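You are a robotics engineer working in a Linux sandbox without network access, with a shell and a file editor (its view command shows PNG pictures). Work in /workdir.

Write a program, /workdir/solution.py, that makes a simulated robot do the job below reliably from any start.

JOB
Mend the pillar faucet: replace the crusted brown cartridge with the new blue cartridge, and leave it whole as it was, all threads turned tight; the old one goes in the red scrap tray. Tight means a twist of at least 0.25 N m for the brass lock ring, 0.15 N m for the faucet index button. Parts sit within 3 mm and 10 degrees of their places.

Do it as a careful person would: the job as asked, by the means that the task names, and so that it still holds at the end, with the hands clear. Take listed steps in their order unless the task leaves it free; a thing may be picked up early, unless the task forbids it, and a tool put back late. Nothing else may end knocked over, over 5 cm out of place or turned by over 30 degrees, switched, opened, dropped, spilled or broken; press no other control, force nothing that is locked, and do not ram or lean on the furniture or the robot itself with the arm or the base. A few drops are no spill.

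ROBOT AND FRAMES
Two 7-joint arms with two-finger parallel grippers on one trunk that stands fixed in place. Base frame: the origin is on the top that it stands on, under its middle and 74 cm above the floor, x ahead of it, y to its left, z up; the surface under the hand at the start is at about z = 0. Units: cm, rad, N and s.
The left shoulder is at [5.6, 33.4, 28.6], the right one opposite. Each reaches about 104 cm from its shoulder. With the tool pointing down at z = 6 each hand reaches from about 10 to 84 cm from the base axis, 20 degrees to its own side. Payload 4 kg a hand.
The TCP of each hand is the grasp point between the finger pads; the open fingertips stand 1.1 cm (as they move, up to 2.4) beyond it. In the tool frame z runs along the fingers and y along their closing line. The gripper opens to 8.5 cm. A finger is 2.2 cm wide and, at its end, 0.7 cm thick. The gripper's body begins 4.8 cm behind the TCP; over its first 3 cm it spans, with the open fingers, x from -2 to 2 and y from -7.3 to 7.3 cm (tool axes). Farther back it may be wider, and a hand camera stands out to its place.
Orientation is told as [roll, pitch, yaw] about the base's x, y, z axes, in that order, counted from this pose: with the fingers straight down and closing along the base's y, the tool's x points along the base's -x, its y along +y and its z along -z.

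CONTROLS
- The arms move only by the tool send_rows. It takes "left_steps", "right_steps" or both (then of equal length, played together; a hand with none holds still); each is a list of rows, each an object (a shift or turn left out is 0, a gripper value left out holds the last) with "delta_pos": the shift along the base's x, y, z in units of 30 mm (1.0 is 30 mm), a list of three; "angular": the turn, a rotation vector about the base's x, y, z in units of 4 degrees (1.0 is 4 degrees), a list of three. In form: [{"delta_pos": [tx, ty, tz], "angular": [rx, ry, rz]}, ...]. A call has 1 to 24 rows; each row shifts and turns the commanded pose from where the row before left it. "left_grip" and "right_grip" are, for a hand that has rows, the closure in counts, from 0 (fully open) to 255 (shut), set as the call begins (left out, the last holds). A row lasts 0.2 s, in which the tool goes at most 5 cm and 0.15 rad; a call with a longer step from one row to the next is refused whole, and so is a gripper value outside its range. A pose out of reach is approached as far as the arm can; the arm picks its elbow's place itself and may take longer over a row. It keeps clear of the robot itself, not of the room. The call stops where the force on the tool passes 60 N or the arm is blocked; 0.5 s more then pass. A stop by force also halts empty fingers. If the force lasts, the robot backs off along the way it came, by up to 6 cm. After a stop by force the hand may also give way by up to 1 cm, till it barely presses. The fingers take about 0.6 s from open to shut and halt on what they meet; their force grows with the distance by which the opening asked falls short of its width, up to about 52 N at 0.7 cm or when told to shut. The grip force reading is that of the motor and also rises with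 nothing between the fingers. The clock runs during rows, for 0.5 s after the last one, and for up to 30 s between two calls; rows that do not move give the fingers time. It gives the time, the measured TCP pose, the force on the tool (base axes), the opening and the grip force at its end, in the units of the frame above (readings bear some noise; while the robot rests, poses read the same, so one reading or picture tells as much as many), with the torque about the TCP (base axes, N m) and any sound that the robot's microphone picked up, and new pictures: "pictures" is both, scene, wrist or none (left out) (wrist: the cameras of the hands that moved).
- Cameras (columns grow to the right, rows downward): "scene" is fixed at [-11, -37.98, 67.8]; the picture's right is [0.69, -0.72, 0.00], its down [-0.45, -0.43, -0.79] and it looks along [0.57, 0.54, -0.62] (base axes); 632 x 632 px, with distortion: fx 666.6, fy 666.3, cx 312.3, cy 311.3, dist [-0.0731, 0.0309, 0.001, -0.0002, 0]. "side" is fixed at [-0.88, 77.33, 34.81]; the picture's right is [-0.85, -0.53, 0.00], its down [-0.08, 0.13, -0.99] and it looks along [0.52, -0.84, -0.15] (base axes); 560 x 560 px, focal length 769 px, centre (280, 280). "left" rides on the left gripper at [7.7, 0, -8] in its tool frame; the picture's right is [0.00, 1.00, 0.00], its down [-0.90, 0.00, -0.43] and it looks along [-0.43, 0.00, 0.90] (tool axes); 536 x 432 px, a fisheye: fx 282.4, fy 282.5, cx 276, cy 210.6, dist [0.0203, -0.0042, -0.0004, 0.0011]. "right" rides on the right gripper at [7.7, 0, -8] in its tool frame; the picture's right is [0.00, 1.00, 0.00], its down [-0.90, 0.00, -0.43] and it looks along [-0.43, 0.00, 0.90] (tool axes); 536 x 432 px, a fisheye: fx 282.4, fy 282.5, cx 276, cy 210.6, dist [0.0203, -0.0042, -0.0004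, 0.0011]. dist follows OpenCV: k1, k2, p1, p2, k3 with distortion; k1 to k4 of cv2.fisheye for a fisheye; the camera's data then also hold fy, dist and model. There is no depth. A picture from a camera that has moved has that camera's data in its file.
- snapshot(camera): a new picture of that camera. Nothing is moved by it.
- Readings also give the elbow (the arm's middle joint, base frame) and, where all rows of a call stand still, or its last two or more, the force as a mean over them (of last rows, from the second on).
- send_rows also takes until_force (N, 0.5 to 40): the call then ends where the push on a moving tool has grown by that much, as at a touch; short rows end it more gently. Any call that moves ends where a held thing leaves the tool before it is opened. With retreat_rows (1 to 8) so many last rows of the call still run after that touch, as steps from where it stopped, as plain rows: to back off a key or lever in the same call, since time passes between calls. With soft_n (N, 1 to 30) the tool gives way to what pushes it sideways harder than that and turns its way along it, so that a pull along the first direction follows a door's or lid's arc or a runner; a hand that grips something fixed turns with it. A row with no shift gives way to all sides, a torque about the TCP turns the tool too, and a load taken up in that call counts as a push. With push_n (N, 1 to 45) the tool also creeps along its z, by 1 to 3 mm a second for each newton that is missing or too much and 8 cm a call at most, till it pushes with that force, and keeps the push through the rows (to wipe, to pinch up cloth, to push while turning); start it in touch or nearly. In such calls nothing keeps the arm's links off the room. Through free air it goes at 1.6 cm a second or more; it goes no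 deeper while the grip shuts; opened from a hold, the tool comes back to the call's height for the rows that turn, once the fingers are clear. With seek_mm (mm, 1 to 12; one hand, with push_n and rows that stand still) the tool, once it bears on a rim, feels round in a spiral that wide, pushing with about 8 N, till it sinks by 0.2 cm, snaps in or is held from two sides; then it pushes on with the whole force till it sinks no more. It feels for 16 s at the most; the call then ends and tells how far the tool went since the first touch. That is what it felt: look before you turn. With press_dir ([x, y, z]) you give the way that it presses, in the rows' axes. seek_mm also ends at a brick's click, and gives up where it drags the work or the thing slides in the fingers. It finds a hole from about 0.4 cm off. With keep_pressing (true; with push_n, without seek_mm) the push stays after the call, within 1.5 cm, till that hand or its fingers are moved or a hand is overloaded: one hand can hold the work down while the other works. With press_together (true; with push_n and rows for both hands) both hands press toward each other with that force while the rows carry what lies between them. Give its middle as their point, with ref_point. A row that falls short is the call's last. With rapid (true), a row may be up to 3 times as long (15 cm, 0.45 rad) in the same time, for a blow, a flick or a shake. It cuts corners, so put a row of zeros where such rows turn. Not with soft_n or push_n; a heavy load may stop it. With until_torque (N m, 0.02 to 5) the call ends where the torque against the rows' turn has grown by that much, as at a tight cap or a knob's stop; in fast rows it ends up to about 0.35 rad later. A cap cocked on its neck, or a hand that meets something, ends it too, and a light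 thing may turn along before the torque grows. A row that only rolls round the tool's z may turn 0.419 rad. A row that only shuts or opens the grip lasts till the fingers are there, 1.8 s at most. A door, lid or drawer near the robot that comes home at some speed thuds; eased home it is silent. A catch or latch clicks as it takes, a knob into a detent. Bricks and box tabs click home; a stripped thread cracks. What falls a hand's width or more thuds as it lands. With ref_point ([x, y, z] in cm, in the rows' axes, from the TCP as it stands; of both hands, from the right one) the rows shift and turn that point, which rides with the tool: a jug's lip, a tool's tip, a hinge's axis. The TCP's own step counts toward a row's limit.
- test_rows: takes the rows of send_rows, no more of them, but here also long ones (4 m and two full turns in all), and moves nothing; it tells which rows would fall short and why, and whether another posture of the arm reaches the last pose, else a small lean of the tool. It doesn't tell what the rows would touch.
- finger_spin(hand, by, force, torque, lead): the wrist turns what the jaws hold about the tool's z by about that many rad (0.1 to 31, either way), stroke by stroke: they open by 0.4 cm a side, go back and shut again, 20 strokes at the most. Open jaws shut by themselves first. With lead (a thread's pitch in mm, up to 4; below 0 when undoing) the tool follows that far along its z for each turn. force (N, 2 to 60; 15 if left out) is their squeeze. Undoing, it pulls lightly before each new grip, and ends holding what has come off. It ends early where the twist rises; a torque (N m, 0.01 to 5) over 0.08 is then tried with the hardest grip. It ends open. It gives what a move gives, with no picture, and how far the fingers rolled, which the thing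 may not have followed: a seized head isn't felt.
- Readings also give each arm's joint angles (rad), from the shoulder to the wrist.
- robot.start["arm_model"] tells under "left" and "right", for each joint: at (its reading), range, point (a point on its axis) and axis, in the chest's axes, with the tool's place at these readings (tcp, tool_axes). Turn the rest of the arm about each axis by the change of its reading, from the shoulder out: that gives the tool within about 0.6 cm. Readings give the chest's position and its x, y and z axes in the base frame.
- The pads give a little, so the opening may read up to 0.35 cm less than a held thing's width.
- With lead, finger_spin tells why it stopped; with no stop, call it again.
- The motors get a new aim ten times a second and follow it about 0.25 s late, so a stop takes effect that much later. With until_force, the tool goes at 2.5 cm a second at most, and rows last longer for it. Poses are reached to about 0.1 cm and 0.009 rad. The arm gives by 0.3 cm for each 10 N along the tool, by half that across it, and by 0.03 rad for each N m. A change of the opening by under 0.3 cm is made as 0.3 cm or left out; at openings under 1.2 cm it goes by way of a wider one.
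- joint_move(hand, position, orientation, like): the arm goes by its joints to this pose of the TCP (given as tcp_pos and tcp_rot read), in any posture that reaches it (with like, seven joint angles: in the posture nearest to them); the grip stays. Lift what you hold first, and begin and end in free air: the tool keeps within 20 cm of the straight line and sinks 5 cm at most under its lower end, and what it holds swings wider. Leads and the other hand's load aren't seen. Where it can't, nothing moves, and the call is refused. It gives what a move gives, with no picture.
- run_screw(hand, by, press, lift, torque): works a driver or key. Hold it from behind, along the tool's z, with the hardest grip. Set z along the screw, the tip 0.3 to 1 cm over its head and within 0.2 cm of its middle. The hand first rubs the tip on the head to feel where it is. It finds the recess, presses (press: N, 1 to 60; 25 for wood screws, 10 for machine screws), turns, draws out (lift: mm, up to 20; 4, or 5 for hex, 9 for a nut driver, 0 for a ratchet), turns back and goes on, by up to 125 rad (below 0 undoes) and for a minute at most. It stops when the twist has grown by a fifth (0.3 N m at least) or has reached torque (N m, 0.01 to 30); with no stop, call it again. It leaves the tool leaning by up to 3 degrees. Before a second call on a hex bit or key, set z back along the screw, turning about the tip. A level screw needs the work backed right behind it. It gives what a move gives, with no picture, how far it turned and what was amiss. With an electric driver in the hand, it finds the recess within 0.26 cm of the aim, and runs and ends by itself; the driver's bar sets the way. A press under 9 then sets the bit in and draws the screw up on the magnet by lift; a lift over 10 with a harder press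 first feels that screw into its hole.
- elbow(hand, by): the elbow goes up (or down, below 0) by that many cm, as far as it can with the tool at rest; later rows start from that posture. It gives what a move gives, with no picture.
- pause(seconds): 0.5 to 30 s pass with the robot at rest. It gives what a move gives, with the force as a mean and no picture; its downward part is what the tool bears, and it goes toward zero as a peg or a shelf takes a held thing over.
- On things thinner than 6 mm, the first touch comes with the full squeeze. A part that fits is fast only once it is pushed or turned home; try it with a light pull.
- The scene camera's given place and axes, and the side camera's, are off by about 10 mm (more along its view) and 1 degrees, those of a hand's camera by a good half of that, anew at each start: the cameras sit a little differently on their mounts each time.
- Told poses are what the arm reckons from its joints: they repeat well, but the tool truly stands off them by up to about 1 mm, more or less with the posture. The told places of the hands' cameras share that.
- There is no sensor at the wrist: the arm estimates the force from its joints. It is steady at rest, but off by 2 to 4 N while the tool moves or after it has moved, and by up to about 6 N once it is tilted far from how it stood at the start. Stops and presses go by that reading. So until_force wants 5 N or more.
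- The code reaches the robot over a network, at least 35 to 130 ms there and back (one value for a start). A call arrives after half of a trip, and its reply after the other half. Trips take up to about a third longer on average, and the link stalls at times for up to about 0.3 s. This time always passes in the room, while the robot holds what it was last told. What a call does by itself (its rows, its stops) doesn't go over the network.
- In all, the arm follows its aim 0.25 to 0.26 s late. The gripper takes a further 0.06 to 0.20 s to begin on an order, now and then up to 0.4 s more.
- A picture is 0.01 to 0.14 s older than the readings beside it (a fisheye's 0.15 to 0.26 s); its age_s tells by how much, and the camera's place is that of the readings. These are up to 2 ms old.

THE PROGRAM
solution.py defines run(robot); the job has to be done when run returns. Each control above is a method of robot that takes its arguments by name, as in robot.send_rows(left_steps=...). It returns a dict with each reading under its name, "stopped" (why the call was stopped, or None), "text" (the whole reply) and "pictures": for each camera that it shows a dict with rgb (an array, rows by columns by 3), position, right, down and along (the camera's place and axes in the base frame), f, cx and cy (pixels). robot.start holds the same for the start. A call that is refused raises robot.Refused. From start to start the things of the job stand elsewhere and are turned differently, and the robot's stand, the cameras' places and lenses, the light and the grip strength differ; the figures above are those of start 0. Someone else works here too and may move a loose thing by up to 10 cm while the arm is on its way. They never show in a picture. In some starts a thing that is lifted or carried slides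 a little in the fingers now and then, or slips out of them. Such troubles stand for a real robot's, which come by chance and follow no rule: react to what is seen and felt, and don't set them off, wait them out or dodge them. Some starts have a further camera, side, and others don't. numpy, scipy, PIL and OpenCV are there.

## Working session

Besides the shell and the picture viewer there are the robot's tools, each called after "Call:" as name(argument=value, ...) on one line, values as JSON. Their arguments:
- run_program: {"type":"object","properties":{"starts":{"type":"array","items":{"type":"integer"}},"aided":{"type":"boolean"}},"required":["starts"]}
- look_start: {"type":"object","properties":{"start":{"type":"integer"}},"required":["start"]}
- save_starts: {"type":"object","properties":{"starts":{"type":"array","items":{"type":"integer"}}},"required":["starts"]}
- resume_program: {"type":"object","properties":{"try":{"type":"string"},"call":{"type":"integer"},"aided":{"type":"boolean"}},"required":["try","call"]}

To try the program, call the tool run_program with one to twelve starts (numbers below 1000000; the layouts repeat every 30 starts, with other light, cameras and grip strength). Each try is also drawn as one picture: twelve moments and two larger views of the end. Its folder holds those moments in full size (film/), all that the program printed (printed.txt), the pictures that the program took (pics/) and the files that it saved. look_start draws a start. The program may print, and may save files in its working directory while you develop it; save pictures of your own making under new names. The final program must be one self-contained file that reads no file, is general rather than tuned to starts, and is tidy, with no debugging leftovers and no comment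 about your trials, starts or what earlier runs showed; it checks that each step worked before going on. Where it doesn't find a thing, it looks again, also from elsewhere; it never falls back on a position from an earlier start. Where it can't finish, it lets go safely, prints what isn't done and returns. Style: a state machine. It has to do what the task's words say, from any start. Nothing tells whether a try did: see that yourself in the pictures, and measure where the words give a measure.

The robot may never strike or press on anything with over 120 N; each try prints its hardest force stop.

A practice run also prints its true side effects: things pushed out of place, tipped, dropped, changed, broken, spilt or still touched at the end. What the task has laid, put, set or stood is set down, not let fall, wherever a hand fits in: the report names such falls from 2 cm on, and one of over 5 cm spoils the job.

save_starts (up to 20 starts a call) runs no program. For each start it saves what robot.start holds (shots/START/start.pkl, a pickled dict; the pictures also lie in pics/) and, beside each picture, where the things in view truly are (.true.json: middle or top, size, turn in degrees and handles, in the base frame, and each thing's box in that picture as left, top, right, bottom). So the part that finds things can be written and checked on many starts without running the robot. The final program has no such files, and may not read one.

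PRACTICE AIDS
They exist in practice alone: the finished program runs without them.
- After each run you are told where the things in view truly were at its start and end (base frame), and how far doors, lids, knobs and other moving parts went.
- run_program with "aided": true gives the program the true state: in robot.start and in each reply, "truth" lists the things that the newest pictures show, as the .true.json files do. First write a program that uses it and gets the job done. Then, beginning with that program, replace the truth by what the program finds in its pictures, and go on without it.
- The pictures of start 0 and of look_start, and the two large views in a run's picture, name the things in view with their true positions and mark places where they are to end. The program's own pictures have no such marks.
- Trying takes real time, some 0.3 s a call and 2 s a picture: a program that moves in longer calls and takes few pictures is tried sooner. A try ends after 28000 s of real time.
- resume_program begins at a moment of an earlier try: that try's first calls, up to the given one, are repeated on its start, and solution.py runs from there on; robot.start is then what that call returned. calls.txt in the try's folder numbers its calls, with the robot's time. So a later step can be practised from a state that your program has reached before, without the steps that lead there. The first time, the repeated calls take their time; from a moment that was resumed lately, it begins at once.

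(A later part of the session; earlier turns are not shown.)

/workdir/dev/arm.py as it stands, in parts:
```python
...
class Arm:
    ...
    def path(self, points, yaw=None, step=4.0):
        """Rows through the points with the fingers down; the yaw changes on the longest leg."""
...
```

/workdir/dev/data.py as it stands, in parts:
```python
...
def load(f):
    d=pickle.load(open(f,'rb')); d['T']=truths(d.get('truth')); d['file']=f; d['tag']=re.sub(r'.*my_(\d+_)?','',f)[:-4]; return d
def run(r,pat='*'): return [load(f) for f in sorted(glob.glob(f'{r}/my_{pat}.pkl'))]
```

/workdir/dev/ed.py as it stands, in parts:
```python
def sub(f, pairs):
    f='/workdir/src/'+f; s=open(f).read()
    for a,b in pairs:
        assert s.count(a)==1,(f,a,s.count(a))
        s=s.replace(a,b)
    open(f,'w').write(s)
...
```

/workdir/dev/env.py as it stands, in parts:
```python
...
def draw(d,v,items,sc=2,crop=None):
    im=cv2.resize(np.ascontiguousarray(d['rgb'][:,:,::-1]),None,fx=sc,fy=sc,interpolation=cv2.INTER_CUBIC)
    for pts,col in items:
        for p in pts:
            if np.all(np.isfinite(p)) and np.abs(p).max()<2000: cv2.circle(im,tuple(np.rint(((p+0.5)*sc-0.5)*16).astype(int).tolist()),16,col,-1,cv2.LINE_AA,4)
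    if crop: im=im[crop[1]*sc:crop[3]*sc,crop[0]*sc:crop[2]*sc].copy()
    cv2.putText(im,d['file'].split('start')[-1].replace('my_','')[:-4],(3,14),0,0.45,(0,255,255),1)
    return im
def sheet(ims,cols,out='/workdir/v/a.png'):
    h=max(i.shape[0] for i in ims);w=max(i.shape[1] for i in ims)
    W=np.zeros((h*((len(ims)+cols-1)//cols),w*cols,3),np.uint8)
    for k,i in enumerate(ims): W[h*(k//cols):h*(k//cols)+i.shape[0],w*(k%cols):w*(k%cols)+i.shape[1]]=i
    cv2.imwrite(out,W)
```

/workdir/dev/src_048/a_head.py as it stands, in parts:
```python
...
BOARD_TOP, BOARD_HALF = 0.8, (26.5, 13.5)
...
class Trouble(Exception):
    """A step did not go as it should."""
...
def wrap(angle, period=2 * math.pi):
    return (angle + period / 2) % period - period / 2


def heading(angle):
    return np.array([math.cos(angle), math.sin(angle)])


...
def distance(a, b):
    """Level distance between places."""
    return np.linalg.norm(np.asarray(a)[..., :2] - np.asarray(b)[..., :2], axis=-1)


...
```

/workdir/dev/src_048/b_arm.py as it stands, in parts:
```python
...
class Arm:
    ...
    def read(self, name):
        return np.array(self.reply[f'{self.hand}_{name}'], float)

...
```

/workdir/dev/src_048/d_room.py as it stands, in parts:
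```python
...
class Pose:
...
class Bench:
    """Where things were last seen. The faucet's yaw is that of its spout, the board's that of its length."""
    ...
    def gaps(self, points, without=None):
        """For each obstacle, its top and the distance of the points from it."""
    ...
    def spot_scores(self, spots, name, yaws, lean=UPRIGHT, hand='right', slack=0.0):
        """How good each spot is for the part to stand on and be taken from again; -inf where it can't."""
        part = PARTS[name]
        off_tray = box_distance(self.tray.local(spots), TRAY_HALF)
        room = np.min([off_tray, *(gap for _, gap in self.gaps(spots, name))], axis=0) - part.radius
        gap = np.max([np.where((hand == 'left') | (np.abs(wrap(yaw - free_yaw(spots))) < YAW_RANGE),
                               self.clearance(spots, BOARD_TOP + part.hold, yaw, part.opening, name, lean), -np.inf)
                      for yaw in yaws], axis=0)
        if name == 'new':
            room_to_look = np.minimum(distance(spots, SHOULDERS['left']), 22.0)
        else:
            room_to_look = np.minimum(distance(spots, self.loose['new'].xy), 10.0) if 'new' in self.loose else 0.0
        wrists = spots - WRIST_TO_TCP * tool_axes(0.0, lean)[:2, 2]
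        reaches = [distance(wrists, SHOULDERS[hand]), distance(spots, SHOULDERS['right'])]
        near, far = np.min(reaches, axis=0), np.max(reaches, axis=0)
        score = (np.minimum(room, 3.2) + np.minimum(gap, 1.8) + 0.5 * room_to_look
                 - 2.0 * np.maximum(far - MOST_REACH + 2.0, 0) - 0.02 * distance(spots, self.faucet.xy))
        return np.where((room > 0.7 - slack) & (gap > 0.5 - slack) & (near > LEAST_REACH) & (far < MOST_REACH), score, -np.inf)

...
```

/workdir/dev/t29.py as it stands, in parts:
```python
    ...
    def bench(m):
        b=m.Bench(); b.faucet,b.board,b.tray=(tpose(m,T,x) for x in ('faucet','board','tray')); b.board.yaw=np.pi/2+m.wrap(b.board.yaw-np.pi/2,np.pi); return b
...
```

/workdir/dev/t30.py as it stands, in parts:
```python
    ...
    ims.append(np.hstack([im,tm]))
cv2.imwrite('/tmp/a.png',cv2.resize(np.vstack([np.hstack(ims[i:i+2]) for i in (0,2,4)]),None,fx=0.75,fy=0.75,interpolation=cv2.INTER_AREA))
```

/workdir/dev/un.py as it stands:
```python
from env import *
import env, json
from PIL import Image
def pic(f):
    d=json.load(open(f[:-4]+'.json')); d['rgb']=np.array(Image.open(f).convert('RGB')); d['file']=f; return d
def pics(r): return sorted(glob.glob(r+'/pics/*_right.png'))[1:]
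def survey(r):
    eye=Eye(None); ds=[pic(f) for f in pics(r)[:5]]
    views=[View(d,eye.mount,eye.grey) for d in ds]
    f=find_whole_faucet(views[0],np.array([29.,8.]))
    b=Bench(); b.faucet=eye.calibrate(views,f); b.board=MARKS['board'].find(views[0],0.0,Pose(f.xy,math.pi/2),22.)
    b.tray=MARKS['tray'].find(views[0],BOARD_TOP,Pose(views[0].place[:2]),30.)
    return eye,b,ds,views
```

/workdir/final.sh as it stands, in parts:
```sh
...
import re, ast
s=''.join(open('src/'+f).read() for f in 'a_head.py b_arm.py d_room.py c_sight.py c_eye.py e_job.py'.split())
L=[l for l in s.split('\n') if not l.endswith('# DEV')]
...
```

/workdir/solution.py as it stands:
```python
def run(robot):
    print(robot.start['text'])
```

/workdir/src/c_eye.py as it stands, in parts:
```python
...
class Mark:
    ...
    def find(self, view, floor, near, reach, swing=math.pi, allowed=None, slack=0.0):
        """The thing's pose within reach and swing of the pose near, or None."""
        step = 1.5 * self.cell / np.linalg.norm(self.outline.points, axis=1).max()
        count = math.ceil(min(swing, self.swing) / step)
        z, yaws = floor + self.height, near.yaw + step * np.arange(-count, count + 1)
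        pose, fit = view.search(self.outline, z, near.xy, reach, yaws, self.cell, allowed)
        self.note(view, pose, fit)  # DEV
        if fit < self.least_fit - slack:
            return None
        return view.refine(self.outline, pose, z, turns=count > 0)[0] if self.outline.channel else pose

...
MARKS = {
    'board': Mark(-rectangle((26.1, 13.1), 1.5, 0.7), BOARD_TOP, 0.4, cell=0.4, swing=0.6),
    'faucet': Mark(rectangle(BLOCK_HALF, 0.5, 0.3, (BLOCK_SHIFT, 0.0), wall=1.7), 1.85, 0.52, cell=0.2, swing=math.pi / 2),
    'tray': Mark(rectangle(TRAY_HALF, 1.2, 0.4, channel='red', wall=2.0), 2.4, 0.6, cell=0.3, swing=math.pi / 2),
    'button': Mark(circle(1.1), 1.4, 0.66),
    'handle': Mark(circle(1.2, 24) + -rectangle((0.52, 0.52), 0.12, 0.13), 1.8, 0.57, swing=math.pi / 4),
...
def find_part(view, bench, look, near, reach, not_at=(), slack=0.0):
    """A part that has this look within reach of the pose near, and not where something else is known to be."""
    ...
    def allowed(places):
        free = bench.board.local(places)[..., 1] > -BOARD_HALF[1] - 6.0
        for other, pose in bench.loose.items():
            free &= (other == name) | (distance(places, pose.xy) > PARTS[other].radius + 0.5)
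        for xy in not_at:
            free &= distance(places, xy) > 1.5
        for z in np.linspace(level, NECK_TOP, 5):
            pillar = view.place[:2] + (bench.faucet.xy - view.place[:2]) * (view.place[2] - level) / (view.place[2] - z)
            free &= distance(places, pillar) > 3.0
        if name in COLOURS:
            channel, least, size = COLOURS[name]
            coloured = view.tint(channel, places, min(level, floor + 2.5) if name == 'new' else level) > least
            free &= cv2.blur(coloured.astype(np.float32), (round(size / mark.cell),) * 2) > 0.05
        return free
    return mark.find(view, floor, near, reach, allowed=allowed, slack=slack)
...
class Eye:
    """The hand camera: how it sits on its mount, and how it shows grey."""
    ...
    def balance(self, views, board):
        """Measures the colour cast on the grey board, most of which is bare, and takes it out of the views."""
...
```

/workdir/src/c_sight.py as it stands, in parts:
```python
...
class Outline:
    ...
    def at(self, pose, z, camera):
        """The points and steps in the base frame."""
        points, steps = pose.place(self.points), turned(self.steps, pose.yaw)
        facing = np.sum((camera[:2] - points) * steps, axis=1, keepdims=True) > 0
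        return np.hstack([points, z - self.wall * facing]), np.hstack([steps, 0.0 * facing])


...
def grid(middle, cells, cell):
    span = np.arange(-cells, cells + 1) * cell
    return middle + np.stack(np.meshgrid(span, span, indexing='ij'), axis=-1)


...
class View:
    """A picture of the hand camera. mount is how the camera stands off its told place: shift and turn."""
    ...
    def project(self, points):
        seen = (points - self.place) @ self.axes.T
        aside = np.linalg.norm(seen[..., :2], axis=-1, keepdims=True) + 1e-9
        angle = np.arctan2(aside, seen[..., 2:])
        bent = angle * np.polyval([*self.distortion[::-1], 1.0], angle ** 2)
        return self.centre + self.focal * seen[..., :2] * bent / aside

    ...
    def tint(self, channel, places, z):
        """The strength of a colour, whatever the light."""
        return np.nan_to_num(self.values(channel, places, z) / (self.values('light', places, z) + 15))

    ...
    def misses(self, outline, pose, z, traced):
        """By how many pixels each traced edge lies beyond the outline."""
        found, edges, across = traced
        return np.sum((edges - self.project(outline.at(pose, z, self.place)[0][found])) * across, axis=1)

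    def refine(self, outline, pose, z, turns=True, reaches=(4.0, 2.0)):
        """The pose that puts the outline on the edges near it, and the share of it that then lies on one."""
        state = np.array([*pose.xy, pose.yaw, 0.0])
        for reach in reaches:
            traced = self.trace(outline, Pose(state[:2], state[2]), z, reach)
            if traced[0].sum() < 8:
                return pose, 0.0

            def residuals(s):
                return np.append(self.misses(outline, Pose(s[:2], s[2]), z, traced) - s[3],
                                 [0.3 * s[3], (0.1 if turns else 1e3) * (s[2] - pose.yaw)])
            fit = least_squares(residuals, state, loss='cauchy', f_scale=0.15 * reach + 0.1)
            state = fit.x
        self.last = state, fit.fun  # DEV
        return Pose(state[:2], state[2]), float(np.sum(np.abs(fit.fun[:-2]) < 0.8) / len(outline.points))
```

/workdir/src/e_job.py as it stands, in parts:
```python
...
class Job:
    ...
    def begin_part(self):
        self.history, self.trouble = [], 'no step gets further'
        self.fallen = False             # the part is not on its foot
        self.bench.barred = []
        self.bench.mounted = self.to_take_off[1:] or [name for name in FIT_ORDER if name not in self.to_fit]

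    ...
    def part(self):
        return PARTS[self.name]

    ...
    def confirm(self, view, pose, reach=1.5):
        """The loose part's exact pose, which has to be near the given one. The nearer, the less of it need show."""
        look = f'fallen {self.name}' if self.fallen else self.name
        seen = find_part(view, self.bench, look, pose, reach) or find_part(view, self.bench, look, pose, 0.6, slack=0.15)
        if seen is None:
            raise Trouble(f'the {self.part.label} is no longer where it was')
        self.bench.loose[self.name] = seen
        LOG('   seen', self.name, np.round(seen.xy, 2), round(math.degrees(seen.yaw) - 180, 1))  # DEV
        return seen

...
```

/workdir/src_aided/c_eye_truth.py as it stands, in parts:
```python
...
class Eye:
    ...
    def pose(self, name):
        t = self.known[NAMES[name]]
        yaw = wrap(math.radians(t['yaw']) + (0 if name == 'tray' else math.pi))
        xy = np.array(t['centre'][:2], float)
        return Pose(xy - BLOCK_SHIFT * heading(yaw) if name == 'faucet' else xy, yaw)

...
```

Call:
resume_program(try="049_start133", call=246, aided=true)

```text
start 133: the program ran to its end; ended at 479 s after 0 calls; force stops 0; side effects: none; picture: runs/051_start133/film.png
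truly, at the start (base frame, cm): pillar faucet on its stone block middle [18.9, -0.8, 5.4], turned -83.0 degrees; new blue cartridge middle [16.7, 12.0, 4.8], turned 38.0 degrees; cross handle middle [19.1, -2.7, 12.8], turned -83.0 degrees; faucet bell shroud middle [19.1, -2.7, 10.3], turned -83.0 degrees; faucet index button middle [19.1, -2.7, 14.4], turned -83.0 degrees; red scrap tray top [21.0, -17.7, 1.2], turned -87.0 degrees; left sliding door middle [70.0, 2.0, 29.5], slid to 51.9 (shut 0.0, open 51.9); faucet leaflet middle [51.1, -9.3, 13.3], turned -91.0 degrees; red scrap tray middle [21.0, -17.7, 2.0], turned -87.0 degrees; grey work board middle [23.7, -0.6, 0.4], turned -87.0 degrees
truly, at the end (base frame, cm): pillar faucet on its stone block middle [18.9, -0.9, 5.4], turned -83.0 degrees; new blue cartridge middle [14.6, 15.6, 2.3], turned 18.0 degrees; cross handle middle [32.6, -8.7, 1.7], turned -45.0 degrees; brass lock ring middle [26.6, 14.0, 1.7], turned -75.0 degrees; faucet bell shroud middle [30.9, 6.3, 2.3], turned 171.0 degrees; faucet index button middle [30.2, -0.7, 1.5], turned -63.0 degrees; crusted brown cartridge middle [22.4, -16.3, 5.2], turned -99.0 degrees; red scrap tray top [21.0, -17.7, 1.2], turned -87.0 degrees; grey work board middle [23.7, -0.6, 0.4], turned -87.0 degrees; red scrap tray middle [21.0, -17.7, 2.0], turned -87.0 degrees; faucet leaflet middle [51.1, -9.3, 13.3], turned -91.0 degrees
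truly, parts that move: left sliding door slides from 0 (shut) to 519 (open) mm: 519 at the start, 519 to 519 on the way, 519 at the end
time: 478.9
left_tcp_pos: [35.93, 59.95, 35.98]
left_tcp_rot: [0.002, -0.002, 0.995]
left_contact_force: [0.2, -0.5, -1.1]
left_ft_torque: [0.09, 0.07, -0.16]
left_gripper_width: 0.0
left_grip_force: 29.0
left_joint angles: [-1.485, 0.904, -1.923, 1.421, 0.915, 1.941, 1.962]
left_elbow: [7.39, 65.7, 55.09]
right_tcp_pos: [17.61, 6.36, 19.51]
right_tcp_rot: [-0.002, 0.002, -1.683]
right_contact_force: [-0.3, -0.6, -0.3]
right_ft_torque: [0.1, 0.01, -0.16]
right_gripper_width: 0.0
right_grip_force: 30.5
right_joint angles: [1.274, 0.361, -0.007, 1.799, 0.002, 0.979, 0.176]
right_elbow: [10.81, -18.89, 67.89]
right joints allow a turn about the tool's z of: [4.014, -4.014]
chest position: [0.0, 0.01, 28.58]
chest axes: [[1.0, 0.0, 0.0], [0.0, 1.0, 0.0], [0.0, 0.0, 1.0]]
stopped in row 7 (right hand): the held thing left the tool; the commanded pose is now the measured one
```

```bash
cd /workdir && ./final.sh; cat dev/t28.py; cat dev/data.py; ls dev; cat dev/fault.py | head -80
```

```text
used once: ['__add__', '__neg__', 'fasten', 'finish', 'give_up', 'hand_over', 'locate', 'pick', 'pick_fallen', 'put_away', 'recover', 'stand_up', 'survey', 'take_off']
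undefined: ['refusal']
1461 lines, longest 128 over 130: 0
"""old against new sight on all recorded pictures with truth"""
import sys; sys.path.insert(0,'/workdir/dev')
from data import *
import collections, types
from multiprocessing import Pool
def lib(d):
    m=types.ModuleType('m'+d[-3:]); sys.modules[m.__name__]=m
    exec(compile(''.join(open(f'{d}/{f}').read() for f in ('a_head.py','b_arm.py','d_room.py','c_sight.py','c_eye.py')),'sol','exec'),m.__dict__)
    m.L=[]; m.LOG=lambda *a: m.L.append(a); return m
O,N=lib('dev/src_048'),lib('src')
def tpose(m,T,k):
    t=T[k]; yaw=m.wrap(math.radians(t['yaw'])+(0 if k=='tray' else math.pi)); xy=np.array(t['centre'][:2],float)
    return m.Pose(xy-2*m.heading(yaw) if k=='faucet' else xy,yaw)
def one(r):
    ds=run(r); res=[]
    if len(ds)<8: return res
    T={}
    for d in ds[:8]:
        for k,v in d['T'].items(): T.setdefault(k,v)
    if not all(k in T for k in ('faucet','board','tray')): return res
    mount=ds[-1]['mount']; eye=N.Eye(None); board=tpose(N,T,'board')
    eye.balance([N.View(d,mount,np.ones(3)) for d in ds[:5]],board)
    for d in ds:
        T.update(d['T']); st,k=d['tag'].rsplit('_',1)
        if st=='survey': k='new'
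        if st not in ('survey','pick','put_away','locate','pick_fallen') or k not in d['T']: continue
        t=d['T'][k]; 
        if t['centre'][2]>8 or abs(d['R'][2,2])<0.8: continue
        if np.linalg.norm(np.array(t['centre'][:2])-np.array(d['position'][:2]))>(25 if st=='survey' else 14): continue
        look=k if t['tilt']<5 else 'fallen '+k
        if look not in N.MARKS or (t['tilt']>5 and abs(t['tilt']-(90 if k in('old','new') else 180))>8): continue
        row=[]
        for m in (O,N):
            b=m.Bench(); b.faucet,b.board,b.tray=(tpose(m,T,x) for x in ('faucet','board','tray')); b.board.yaw=np.pi/2+m.wrap(b.board.yaw-np.pi/2,np.pi)
            v=m.View(d,mount) if m is O else m.View(d,mount,eye.grey)
            tp=tpose(m,T,k); m.L.clear()
            p=m.find_part(v,b,look,tp,2.5)
            row+=[float(m.L[-1][4][4:]), 9 if p is None else float(m.distance(p.xy,tp.xy))]
        res.append((look,st,d['file'],row))
    return res
if __name__=='__main__':
    rs=sorted(glob.glob('runs/02[5-9]_*')+glob.glob('runs/03[0-68]_*'))
    res=sum(Pool(2).map(one,rs),[]); pickle.dump(res,open('dev/t28.pkl','wb'))
    g=collections.defaultdict(list)
    for look,st,f,row in res: g[look,st].append(row)
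    for k,v in sorted(g.items()):
        v=np.array(v); o=[]
        for c in (0,2):
            ok=v[:,c+1]<0.8
            o.append(f"found {ok.sum():3d} wrong {((v[:,c+1]>=0.8)&(v[:,c+1]<9)).sum():2d} fit5% {np.percentile(v[:,c],5):.2f} med {np.median(v[:,c]):.2f} err {np.mean(v[ok,c+1]) if ok.any() else 0:.3f}")
        print(f'{k[0]:14s}{k[1]:12s}{len(v):4d} |',' | '.join(o))
import pickle,glob,sys,numpy as np,re,math,os
NAMES = {'button': 'faucet index button', 'handle': 'cross handle', 'shroud': 'faucet bell shroud', 'ring': 'brass lock ring',
         'old': 'crusted brown cartridge', 'new': 'new blue cartridge', 'tray': 'red scrap tray', 'board': 'grey work board',
         'faucet': 'pillar faucet on its stone block'}
def truths(tr): return {k:t for k,n in NAMES.items() for t in (tr or []) if t['name']==n and 'centre' in t}
def load(f):
    d=pickle.load(open(f,'rb')); d['T']=truths(d.get('truth')); d['file']=f; d['tag']=re.sub(r'.*my_(\d+_)?','',f)[:-4]; return d
def run(r,pat='*'): return [load(f) for f in sorted(glob.glob(f'{r}/my_{pat}.pkl'))]
arm.py
casts.pkl
data.py
droptest.py
e1.py
ed.py
env.py
fault.py
final_037.py
final_049.py
flip.py
ik.py
kin.py
lg.py
lib.py
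meet.py
mont.py
mounts.pkl
parktest.py
pm.py
post.py
pp.py
short.py
slides.py
src_031
src_036
src_037
src_048
src_before_locate
stats.py
story.py
t1.py
t10.py
t11.py
t12.py
t13.py
t14.py
t15.py
t16.py
t17.py
t18.py
t19.py
t2.py
t20.py
t21.py
t22.py
t23.py
t24.py
t25.py
t26.py
t27.py
t28.pkl
t28.py
t29.py
t3.py
t30.py
t31.py
t32.py
t33.py
t34.py
t4.py
t5.py
t6.py
t7.py
t8.py
t9.py
tw.py
un.py
vs.py
yaws.py
yaws2.py


class FaultJob(Job):
    """Lets parts fall on purpose: DROPS holds (state, name)."""
    DROPS = {('away', n) for n in ('button', 'shroud', 'ring', 'old')} | {('place', n) for n in ('new', 'ring', 'shroud', 'handle', 'button')}

    def let_fall(self, when, goal):
        if (when, self.name) not in self.DROPS or self.fallen or np.any(self.arm.lean):
            return
        self.DROPS = self.DROPS - {(when, self.name)}
        arm = self.arm
        rng = np.random.default_rng(int(abs(arm.pos[0] * 1000 + arm.reply['time'] * 100)))
        arm.reach(at(arm.aim, TRAVEL_HEIGHT))
        start = arm.aim; goal = at(goal(), TRAVEL_HEIGHT); L = distance(start, goal)
        f = rng.uniform(3.0, L) / L if when == 'away' else rng.uniform(0, max(L - 5, 0.1)) / L
        arm.move(start + f * (goal - start))
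        LOG('DROP', self.name, round(f * L, 1), round(L, 1))
        arm.move(arm.aim + (goal - start) / L * min(3.0, (1 - f) * L + 1), opening=max(self.part.opening, arm.width + 1), rest=3)
        arm.rest()
        raise Dropped('test drop')

    def put_away(self):
        self.let_fall('away', lambda: self.bench.tray_spot() if self.name == 'old' else self.bench.free_spot(self.name, ALL_YAWS))
        return Job.put_away(self)

    def place(self):
        self.let_fall('place', lambda: self.bench.faucet.xy)
        return Job.place(self)


def run(robot):
    try:
        FaultJob(robot).run()
    except Exception as e:
        LOG(traceback.format_exc()); print('CRASH', repr(e))
```

```bash
cd /workdir && cp -r src dev/src_049 && cat > /tmp/e.py <<'E'
import sys; sys.path.insert(0,'dev')
from ed import *
sub('c_sight.py',[
('''    def refine(self, outline, pose, z, turns=True, reaches=(4.0, 2.0)):
        """The pose that puts the outline on the edges near it, and the share of it that then lies on one."""
        state = np.array([*pose.xy, pose.yaw, 0.0])
        for reach in reaches:
''','''    def refine(self, outline, pose, z, turns):
        """The pose that puts the outline on the edges near it. What the edges leave open stays as it is."""
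        state = start = np.array([*pose.xy, pose.yaw, 0.0])
        play, stiffness = np.array([1.0, 1.0, 0.5, 5.0]), np.array([0.5, 0.5, 0.1 if turns else 1e3, 0.3])
        for reach in (4.0, 2.0):
'''),
('''                return pose, 0.0
''','''                return pose
'''),
('''                return np.append(self.misses(outline, Pose(s[:2], s[2]), z, traced) - s[3],
                                 [0.3 * s[3], (0.1 if turns else 1e3) * (s[2] - pose.yaw)])
            fit = least_squares(residuals, state, loss='cauchy', f_scale=0.15 * reach + 0.1)
            state = fit.x
        self.last = state, fit.fun  # DEV
        return Pose(state[:2], state[2]), float(np.sum(np.abs(fit.fun[:-2]) < 0.8) / len(outline.points))
''','''                return np.append(self.misses(outline, Pose(s[:2], s[2]), z, traced) - s[3], stiffness * (s - start))
            state = least_squares(residuals, state, bounds=(start - play, start + play),
                                  loss='cauchy', f_scale=0.15 * reach + 0.1).x
        return Pose(state[:2], state[2])
'''),
])
sub('c_eye.py',[
('''view.refine(self.outline, pose, z, turns=count > 0)[0] if''','''view.refine(self.outline, pose, z, turns=count > 0) if'''),
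('''            coloured = view.tint(channel, places, min(level, floor + 2.5) if name == 'new' else level) > least
            free &= cv2.blur(coloured.astype(np.float32), (round(size / mark.cell),) * 2) > 0.05
''','''            rim = round(size / 2 / mark.cell)
            around = grid(near.xy, len(places) // 2 + rim, mark.cell)
            coloured = view.tint(channel, around, min(level, floor + 2.5) if name == 'new' else level) > least
            free &= cv2.blur(coloured.astype(np.float32), (2 * rim + 1,) * 2)[rim:-rim, rim:-rim] > 0.05
'''),
])
E
python3 /tmp/e.py; grep -n "refine\|\.last" src/*.py
cat > dev/t35.py <<'E'
"""src_049 against src on recorded pictures with truth; several reaches and perturbed starts"""
import sys; sys.path.insert(0,'/workdir/dev')
from data import *
import collections, types
from multiprocessing import Pool
def lib(d):
    m=types.ModuleType('m'+d[-3:]); sys.modules[m.__name__]=m
    exec(compile(''.join(open(f'{d}/{f}').read() for f in ('a_head.py','b_arm.py','d_room.py','c_sight.py','c_eye.py')),'sol','exec'),m.__dict__)
    m.L=[]; m.LOG=lambda *a: m.L.append(a); return m
O,N=lib('dev/src_049'),lib('src')
def tpose(m,T,k):
    t=T[k]; yaw=m.wrap(math.radians(t['yaw'])+(0 if k=='tray' else math.pi)); xy=np.array(t['centre'][:2],float)
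    return m.Pose(xy-2*m.heading(yaw) if k=='faucet' else xy,yaw)
def one(r):
    ds=run(r); res=[]; rng=np.random.default_rng(0)
    if len(ds)<8: return res
    T={}
    for d in ds[:8]:
        for k,v in d['T'].items(): T.setdefault(k,v)
    if not all(k in T for k in ('faucet','board','tray')): return res
    mount=ds[-1]['mount']; eye=N.Eye(None); board=tpose(N,T,'board')
    eye.balance([N.View(d,mount,np.ones(3)) for d in ds[:5]],board)
    for d in ds:
        T.update(d['T']); st,k=d['tag'].rsplit('_',1)
        if abs(d['R'][2,2])<0.8: continue
        jobs=[]
        if st in ('take_off','place') and np.linalg.norm(d['tcp'][:2]-tpose(N,T,'faucet').xy)<1 and abs(d['tcp'][2]-19.5)<0.5: jobs+=[('faucet','faucet',1.0),('tray','tray',4.0)]
        if st in ('pick','put_away','locate','pick_fallen') and k in d['T']:
            t=d['T'][k]; look=k if t['tilt']<5 else 'fallen '+k
            if not(t['centre'][2]>8 or np.linalg.norm(np.array(t['centre'][:2])-np.array(d['position'][:2]))>14 or look not in N.MARKS or (t['tilt']>5 and abs(t['tilt']-(90 if k in('old','new') else 180))>8)):
                jobs+=[(k,look,2.5),(k,look,0.6)]
        for k,look,reach in jobs:
            row=[]; dn=rng.normal(0,0.1,2)
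            for m in (O,N):
                b=m.Bench(); b.faucet,b.board,b.tray=(tpose(m,T,x) for x in ('faucet','board','tray')); b.board.yaw=np.pi/2+m.wrap(b.board.yaw-np.pi/2,np.pi)
                v=m.View(d,mount,eye.grey)
                tp=tpose(m,T,k); m.L.clear(); near=m.Pose(tp.xy+dn,tp.yaw)
                p=m.MARKS[k].find(v,0.8,near,reach,swing=0.06) if k in('faucet','tray') else m.find_part(v,b,look,near,reach)
                row+=[float(m.L[-1][4][4:]), 99 if p is None else float(m.distance(p.xy,tp.xy))]
            res.append((look,reach,d['file'],row))
    return res
if __name__=='__main__':
    rs=sorted(glob.glob('runs/02[5-9]_*')+glob.glob('runs/03[0-68]_*'))
    res=sum(Pool(2).map(one,rs),[]); pickle.dump(res,open('dev/t35.pkl','wb'))
    g=collections.defaultdict(list)
    for look,st,f,row in res: g[look,st].append(row)
    for k,v in sorted(g.items()):
        v=np.array(v); o=[]
        for c in (0,2):
            ok=v[:,c+1]<0.8
            o.append(f"found {ok.sum():3d} wrong {((v[:,c+1]>=0.8)&(v[:,c+1]<99)).sum():2d} fit5% {np.percentile(v[:,c],5):.2f} med {np.median(v[:,c]):.2f} err {np.mean(v[ok,c+1]) if ok.any() else 0:.3f} max {max(v[v[:,c+1]<99,c+1],default=0):.2f}")
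        print(f'{k[0]:14s}{k[1]:4.1f} {len(v):4d} |',' | '.join(o))
E
time python3 dev/t35.py
```

```text
src/c_eye.py:23:        return view.refine(self.outline, pose, z, turns=count > 0) if self.outline.channel else pose
src/c_sight.py:146:    def refine(self, outline, pose, z, turns):
button         0.6  243 | found 226 wrong  0 fit5% 0.54 med 0.88 err 0.068 max 0.20 | found 226 wrong  0 fit5% 0.54 med 0.88 err 0.068 max 0.20
button         2.5  243 | found 226 wrong  0 fit5% 0.55 med 0.88 err 0.068 max 0.20 | found 226 wrong  0 fit5% 0.55 med 0.88 err 0.068 max 0.20
fallen button  0.6   25 | found  25 wrong  0 fit5% 0.83 med 0.87 err 0.126 max 0.22 | found  25 wrong  0 fit5% 0.83 med 0.87 err 0.126 max 0.22
fallen button  2.5   25 | found  25 wrong  0 fit5% 0.84 med 0.88 err 0.130 max 0.28 | found  25 wrong  0 fit5% 0.84 med 0.88 err 0.130 max 0.28
fallen new     0.6   63 | found  56 wrong  0 fit5% 0.00 med 0.78 err 0.515 max 0.73 | found  63 wrong  0 fit5% 0.66 med 0.79 err 0.491 max 0.73
fallen new     2.5   63 | found  57 wrong  6 fit5% 0.74 med 0.79 err 0.530 max 0.89 | found  57 wrong  6 fit5% 0.74 med 0.79 err 0.530 max 0.89
fallen old     0.6   14 | found  14 wrong  0 fit5% 0.72 med 0.74 err 0.337 max 0.42 | found  14 wrong  0 fit5% 0.72 med 0.74 err 0.337 max 0.42
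fallen old     2.5   14 | found  14 wrong  0 fit5% 0.72 med 0.75 err 0.316 max 0.42 | found  14 wrong  0 fit5% 0.72 med 0.75 err 0.316 max 0.42
fallen ring    0.6    7 | found   7 wrong  0 fit5% 0.88 med 0.88 err 0.097 max 0.13 | found   7 wrong  0 fit5% 0.88 med 0.88 err 0.097 max 0.13
fallen ring    2.5    7 | found   7 wrong  0 fit5% 0.88 med 0.88 err 0.096 max 0.13 | found   7 wrong  0 fit5% 0.88 med 0.88 err 0.096 max 0.13
fallen shroud  0.6    7 | found   7 wrong  0 fit5% 0.63 med 0.65 err 0.180 max 0.26 | found   7 wrong  0 fit5% 0.63 med 0.65 err 0.180 max 0.26
fallen shroud  2.5    7 | found   7 wrong  0 fit5% 0.63 med 0.67 err 0.172 max 0.28 | found   7 wrong  0 fit5% 0.63 med 0.67 err 0.172 max 0.28
faucet         1.0  498 | found 498 wrong  0 fit5% 0.71 med 0.79 err 0.086 max 0.25 | found 498 wrong  0 fit5% 0.71 med 0.79 err 0.086 max 0.25
handle         0.6  137 | found 137 wrong  0 fit5% 0.68 med 0.77 err 0.091 max 0.29 | found 137 wrong  0 fit5% 0.68 med 0.77 err 0.091 max 0.29
handle         2.5  137 | found 137 wrong  0 fit5% 0.68 med 0.77 err 0.091 max 0.29 | found 137 wrong  0 fit5% 0.68 med 0.77 err 0.091 max 0.29
new            0.6  496 | found 279 wrong  0 fit5% 0.00 med 0.62 err 0.125 max 0.75 | found 496 wrong  0 fit5% 0.65 med 0.77 err 0.125 max 0.76
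new            2.5  496 | found 495 wrong  1 fit5% 0.65 med 0.77 err 0.125 max 0.82 | found 495 wrong  1 fit5% 0.65 med 0.77 err 0.124 max 0.82
old            0.6  112 | found 104 wrong  0 fit5% 0.41 med 0.59 err 0.124 max 0.28 | found 104 wrong  0 fit5% 0.41 med 0.59 err 0.124 max 0.28
old            2.5  112 | found 104 wrong  0 fit5% 0.41 med 0.59 err 0.124 max 0.26 | found 104 wrong  0 fit5% 0.41 med 0.59 err 0.124 max 0.26
ring           0.6  152 | found 152 wrong  0 fit5% 0.88 med 0.89 err 0.131 max 0.29 | found 152 wrong  0 fit5% 0.88 med 0.89 err 0.131 max 0.29
ring           2.5  152 | found 152 wrong  0 fit5% 0.88 med 0.90 err 0.131 max 0.29 | found 152 wrong  0 fit5% 0.88 med 0.90 err 0.131 max 0.29
shroud         0.6  202 | found 200 wrong  0 fit5% 0.86 med 0.89 err 0.095 max 0.30 | found 200 wrong  0 fit5% 0.86 med 0.89 err 0.095 max 0.30
shroud         2.5  202 | found 200 wrong  0 fit5% 0.86 med 0.89 err 0.096 max 0.33 | found 200 wrong  0 fit5% 0.86 med 0.89 err 0.096 max 0.33
tray           4.0  498 | found 444 wrong  4 fit5% 0.52 med 0.80 err 0.169 max 3.51 | found 443 wrong  5 fit5% 0.52 med 0.80 err 0.167 max 3.50
real	1m26.480s
user	2m41.391s
sys	0m5.388s
```

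```bash
cd /workdir && python3 - <<'E'
import pickle
res=pickle.load(open('dev/t35.pkl','rb'))
for look,reach,f,row in res:
    if reach!=0.6 and ((look in('button','old','shroud') and row[3]==99) or (look=='tray' and 0.8<=row[3]<99)): print(look,f[5:],[round(x,2) for x in row])
E
```

```text
button 026_start35/my_018_locate_button.pkl [0.51, 99, 0.51, 99]
button 026_start35/my_019_locate_button.pkl [0.41, 99, 0.41, 99]
button 026_start35/my_026_locate_button.pkl [0.54, 99, 0.54, 99]
button 026_start35/my_027_locate_button.pkl [0.5, 99, 0.5, 99]
button 026_start35/my_033_locate_button.pkl [0.61, 99, 0.61, 99]
button 026_start35/my_038_locate_button.pkl [0.51, 99, 0.51, 99]
button 026_start35/my_039_locate_button.pkl [0.63, 99, 0.63, 99]
button 026_start35/my_045_locate_button.pkl [0.63, 99, 0.63, 99]
button 026_start35/my_051_locate_button.pkl [0.53, 99, 0.53, 99]
button 026_start35/my_057_locate_button.pkl [0.51, 99, 0.51, 99]
button 026_start35/my_063_locate_button.pkl [0.52, 99, 0.52, 99]
button 026_start35/my_069_locate_button.pkl [0.51, 99, 0.51, 99]
button 026_start35/my_075_locate_button.pkl [0.43, 99, 0.43, 99]
button 026_start35/my_081_locate_button.pkl [0.48, 99, 0.48, 99]
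button 026_start35/my_086_locate_button.pkl [0.41, 99, 0.41, 99]
button 026_start35/my_087_locate_button.pkl [0.45, 99, 0.45, 99]
button 026_start44/my_007_locate_button.pkl [0.6, 99, 0.6, 99]
old 030_start3/my_035_pick_old.pkl [0.41, 99, 0.41, 99]
old 030_start3/my_044_pick_old.pkl [0.4, 99, 0.4, 99]
old 030_start3/my_053_pick_old.pkl [0.41, 99, 0.41, 99]
old 030_start3/my_062_pick_old.pkl [0.4, 99, 0.4, 99]
old 030_start3/my_071_pick_old.pkl [0.39, 99, 0.39, 99]
old 030_start3/my_080_pick_old.pkl [0.41, 99, 0.41, 99]
old 030_start3/my_089_pick_old.pkl [0.41, 99, 0.41, 99]
old 031_start3/my_035_pick_old.pkl [0.43, 99, 0.43, 99]
shroud 032_start69/my_034_pick_shroud.pkl [0.5, 99, 0.5, 99]
tray 033_start63/my_031_place_ring.pkl [0.72, 0.81, 0.72, 0.81]
tray 033_start64/my_030_place_ring.pkl [0.81, 0.54, 0.81, 0.96]
shroud 033_start72/my_034_pick_shroud.pkl [0.64, 99, 0.64, 99]
tray 035_start60/my_008_take_off_handle.pkl [0.79, 1.26, 0.79, 1.25]
tray 035_start68/my_005_take_off_button.pkl [0.65, 3.51, 0.65, 3.5]
tray 036_start90/my_008_take_off_handle.pkl [0.79, 0.98, 0.79, 0.97]
```

```bash
cd /workdir && cat > /tmp/e.py <<'E'
import sys; sys.path.insert(0,'dev')
from ed import *
sub('e_job.py',[
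('''        self.fallen = False             # the part is not on its foot
''','''        self.fallen = False             # the part is not on its foot
        self.missed = []                # places at which a check did not see it
'''),
('''        if seen is None:
            raise Trouble(f'the {self.part.label} is no longer where it was')
        self.bench.loose[self.name] = seen
''','''        if seen is None and any(distance(xy, pose.xy) < 0.5 for xy in self.missed):
            return pose     # a search from all sides has found it here since, so it is this view that hides it
        if seen is None:
            self.missed.append(pose.xy)
            raise Trouble(f'the {self.part.label} is no longer where it was')
        self.bench.loose[self.name] = seen
'''),
])
sub('d_room.py',[
('''        room = np.min([off_tray, *(gap for _, gap in self.gaps(spots, name))], axis=0) - part.radius
''','''        off_barred = [distance(spots, pose.xy) for pose in self.barred]
        room = np.min([off_tray, *off_barred, *(gap for _, gap in self.gaps(spots, name))], axis=0) - part.radius
'''),
])
E
python3 /tmp/e.py; cat > /tmp/t.py <<'E'
import sys; sys.path.insert(0,'dev')
from env import *
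ims=[]
for f in ('035_start68/my_005_take_off_button','035_start60/my_008_take_off_handle','036_start90/my_008_take_off_handle','033_start64/my_030_place_ring'):
    d=load('runs/'+f+'.pkl'); v=View(d,d['mount'],np.ones(3))
    if 'tray' not in d['T']: print('no truth'); continue
    t=tpose(d,'tray'); p=MARKS['tray'].find(v,0.8,t,4.0,swing=0.06); o=MARKS['tray'].outline
    print(t,p)
    ims.append(draw(d,v,[(v.project(o.at(q,3.2,v.place)[0]),c) for q,c in ((t,(0,255,0)),(p,(255,255,0))) if q],sc=1))
sheet(ims,4,'/tmp/a.png')
E
python3 /tmp/t.py
```

```text
Pose(xy=array([25.4, -2.2]), yaw=-1.5533430342749532) Pose(xy=array([25.49696831, -1.2509638 ]), yaw=np.float64(-1.5756910801801147))
Pose(xy=array([30.7, -9.4]), yaw=-1.5707963267948966) Pose(xy=array([29.5805171 , -9.40137565]), yaw=np.float64(-1.5883928508515646))
Pose(xy=array([30.7, -9.4]), yaw=-1.5707963267948966) Pose(xy=array([29.72537551, -9.23844848]), yaw=np.float64(-1.572780463753338))
Pose(xy=array([24.7, -8. ]), yaw=-1.53588974175501) Pose(xy=array([24.46787884, -8.02679455]), yaw=np.float64(-1.5431484762204275))
```

View /tmp/a.png

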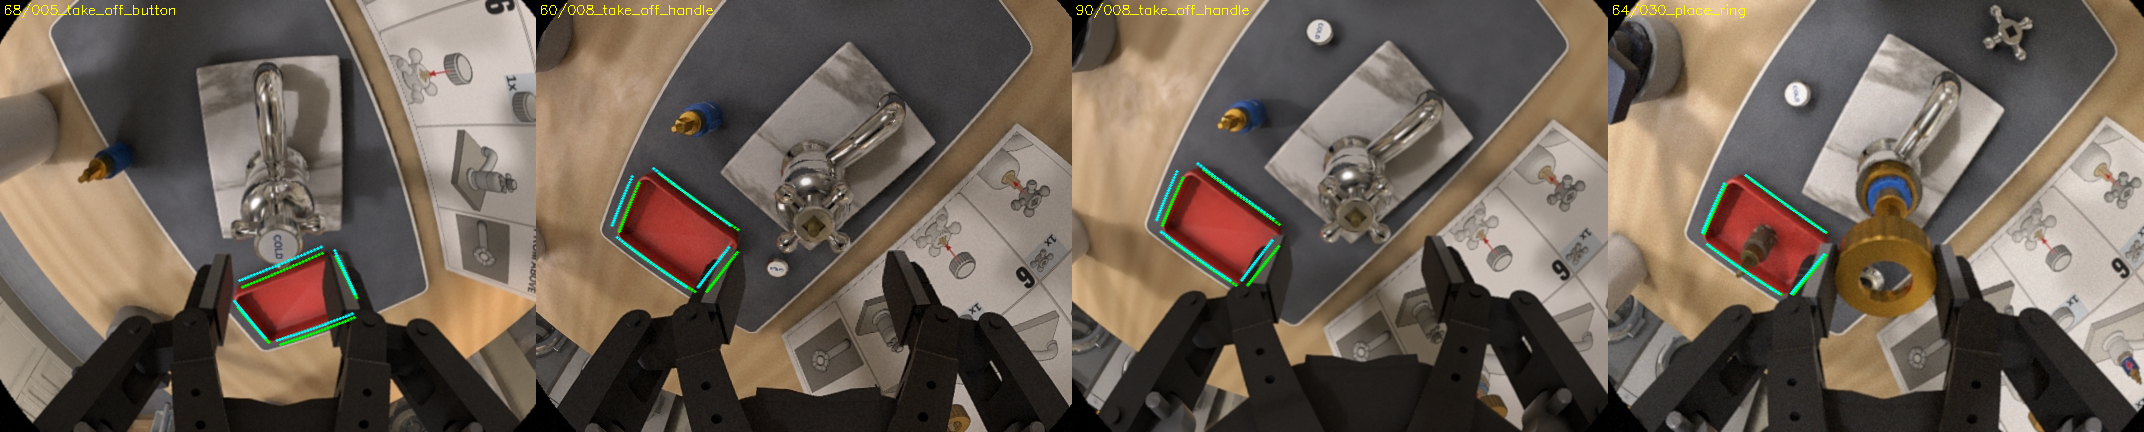

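```bash
cd /workdir && ./final.sh && cp solution.py dev/final_052.py && cp -r src dev/src_052 && cat > /tmp/t.py <<'E'
import sys; sys.path.insert(0,'dev')
from un import *
r='runs/049_start130'
eye,b,ds,views=survey(r)
eye.balance(views,b.board)
v=View(pic(r+'/pics/159_right.png'),eye.mount,eye.grey)
rng=np.random.default_rng(0); out=[]
for i in range(200):
    near=Pose(np.array([29.8,-7.42])+rng.normal(0,0.1,2),-1.506+rng.normal(0,0.02))
    out.append(MARKS['tray'].find(v,BOARD_TOP,near,12.0,swing=0.7).xy)
print(np.min(out,0),np.max(out,0))
r='runs/049_start133'
eye,b,ds,views=survey(r); eye.balance(views,b.board)
print(find_part(View(pic(r+'/pics/316_right.png'),eye.mount,eye.grey),b,'fallen new',Pose(np.array([14.45,15.97]),1.9),0.8))
E
python3 /tmp/t.py
```

```text
used once: ['__add__', '__neg__', 'fasten', 'finish', 'give_up', 'hand_over', 'locate', 'pick', 'pick_fallen', 'put_away', 'recover', 'stand_up', 'survey', 'take_off']
undefined: ['refusal']
1468 lines, longest 128 over 130: 0
Pose(xy=array([25.4, -2.2]), yaw=-1.5533430342749532) Pose(xy=array([25.49696831, -1.2509638 ]), yaw=np.float64(-1.5756910801801147))
Pose(xy=array([30.7, -9.4]), yaw=-1.5707963267948966) Pose(xy=array([29.5805171 , -9.40137565]), yaw=np.float64(-1.5883928508515646))
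Pose(xy=array([30.7, -9.4]), yaw=-1.5707963267948966) Pose(xy=array([29.72537551, -9.23844848]), yaw=np.float64(-1.572780463753338))
Pose(xy=array([24.7, -8. ]), yaw=-1.53588974175501) Pose(xy=array([24.46787884, -8.02679455]), yaw=np.float64(-1.5431484762204275))
```

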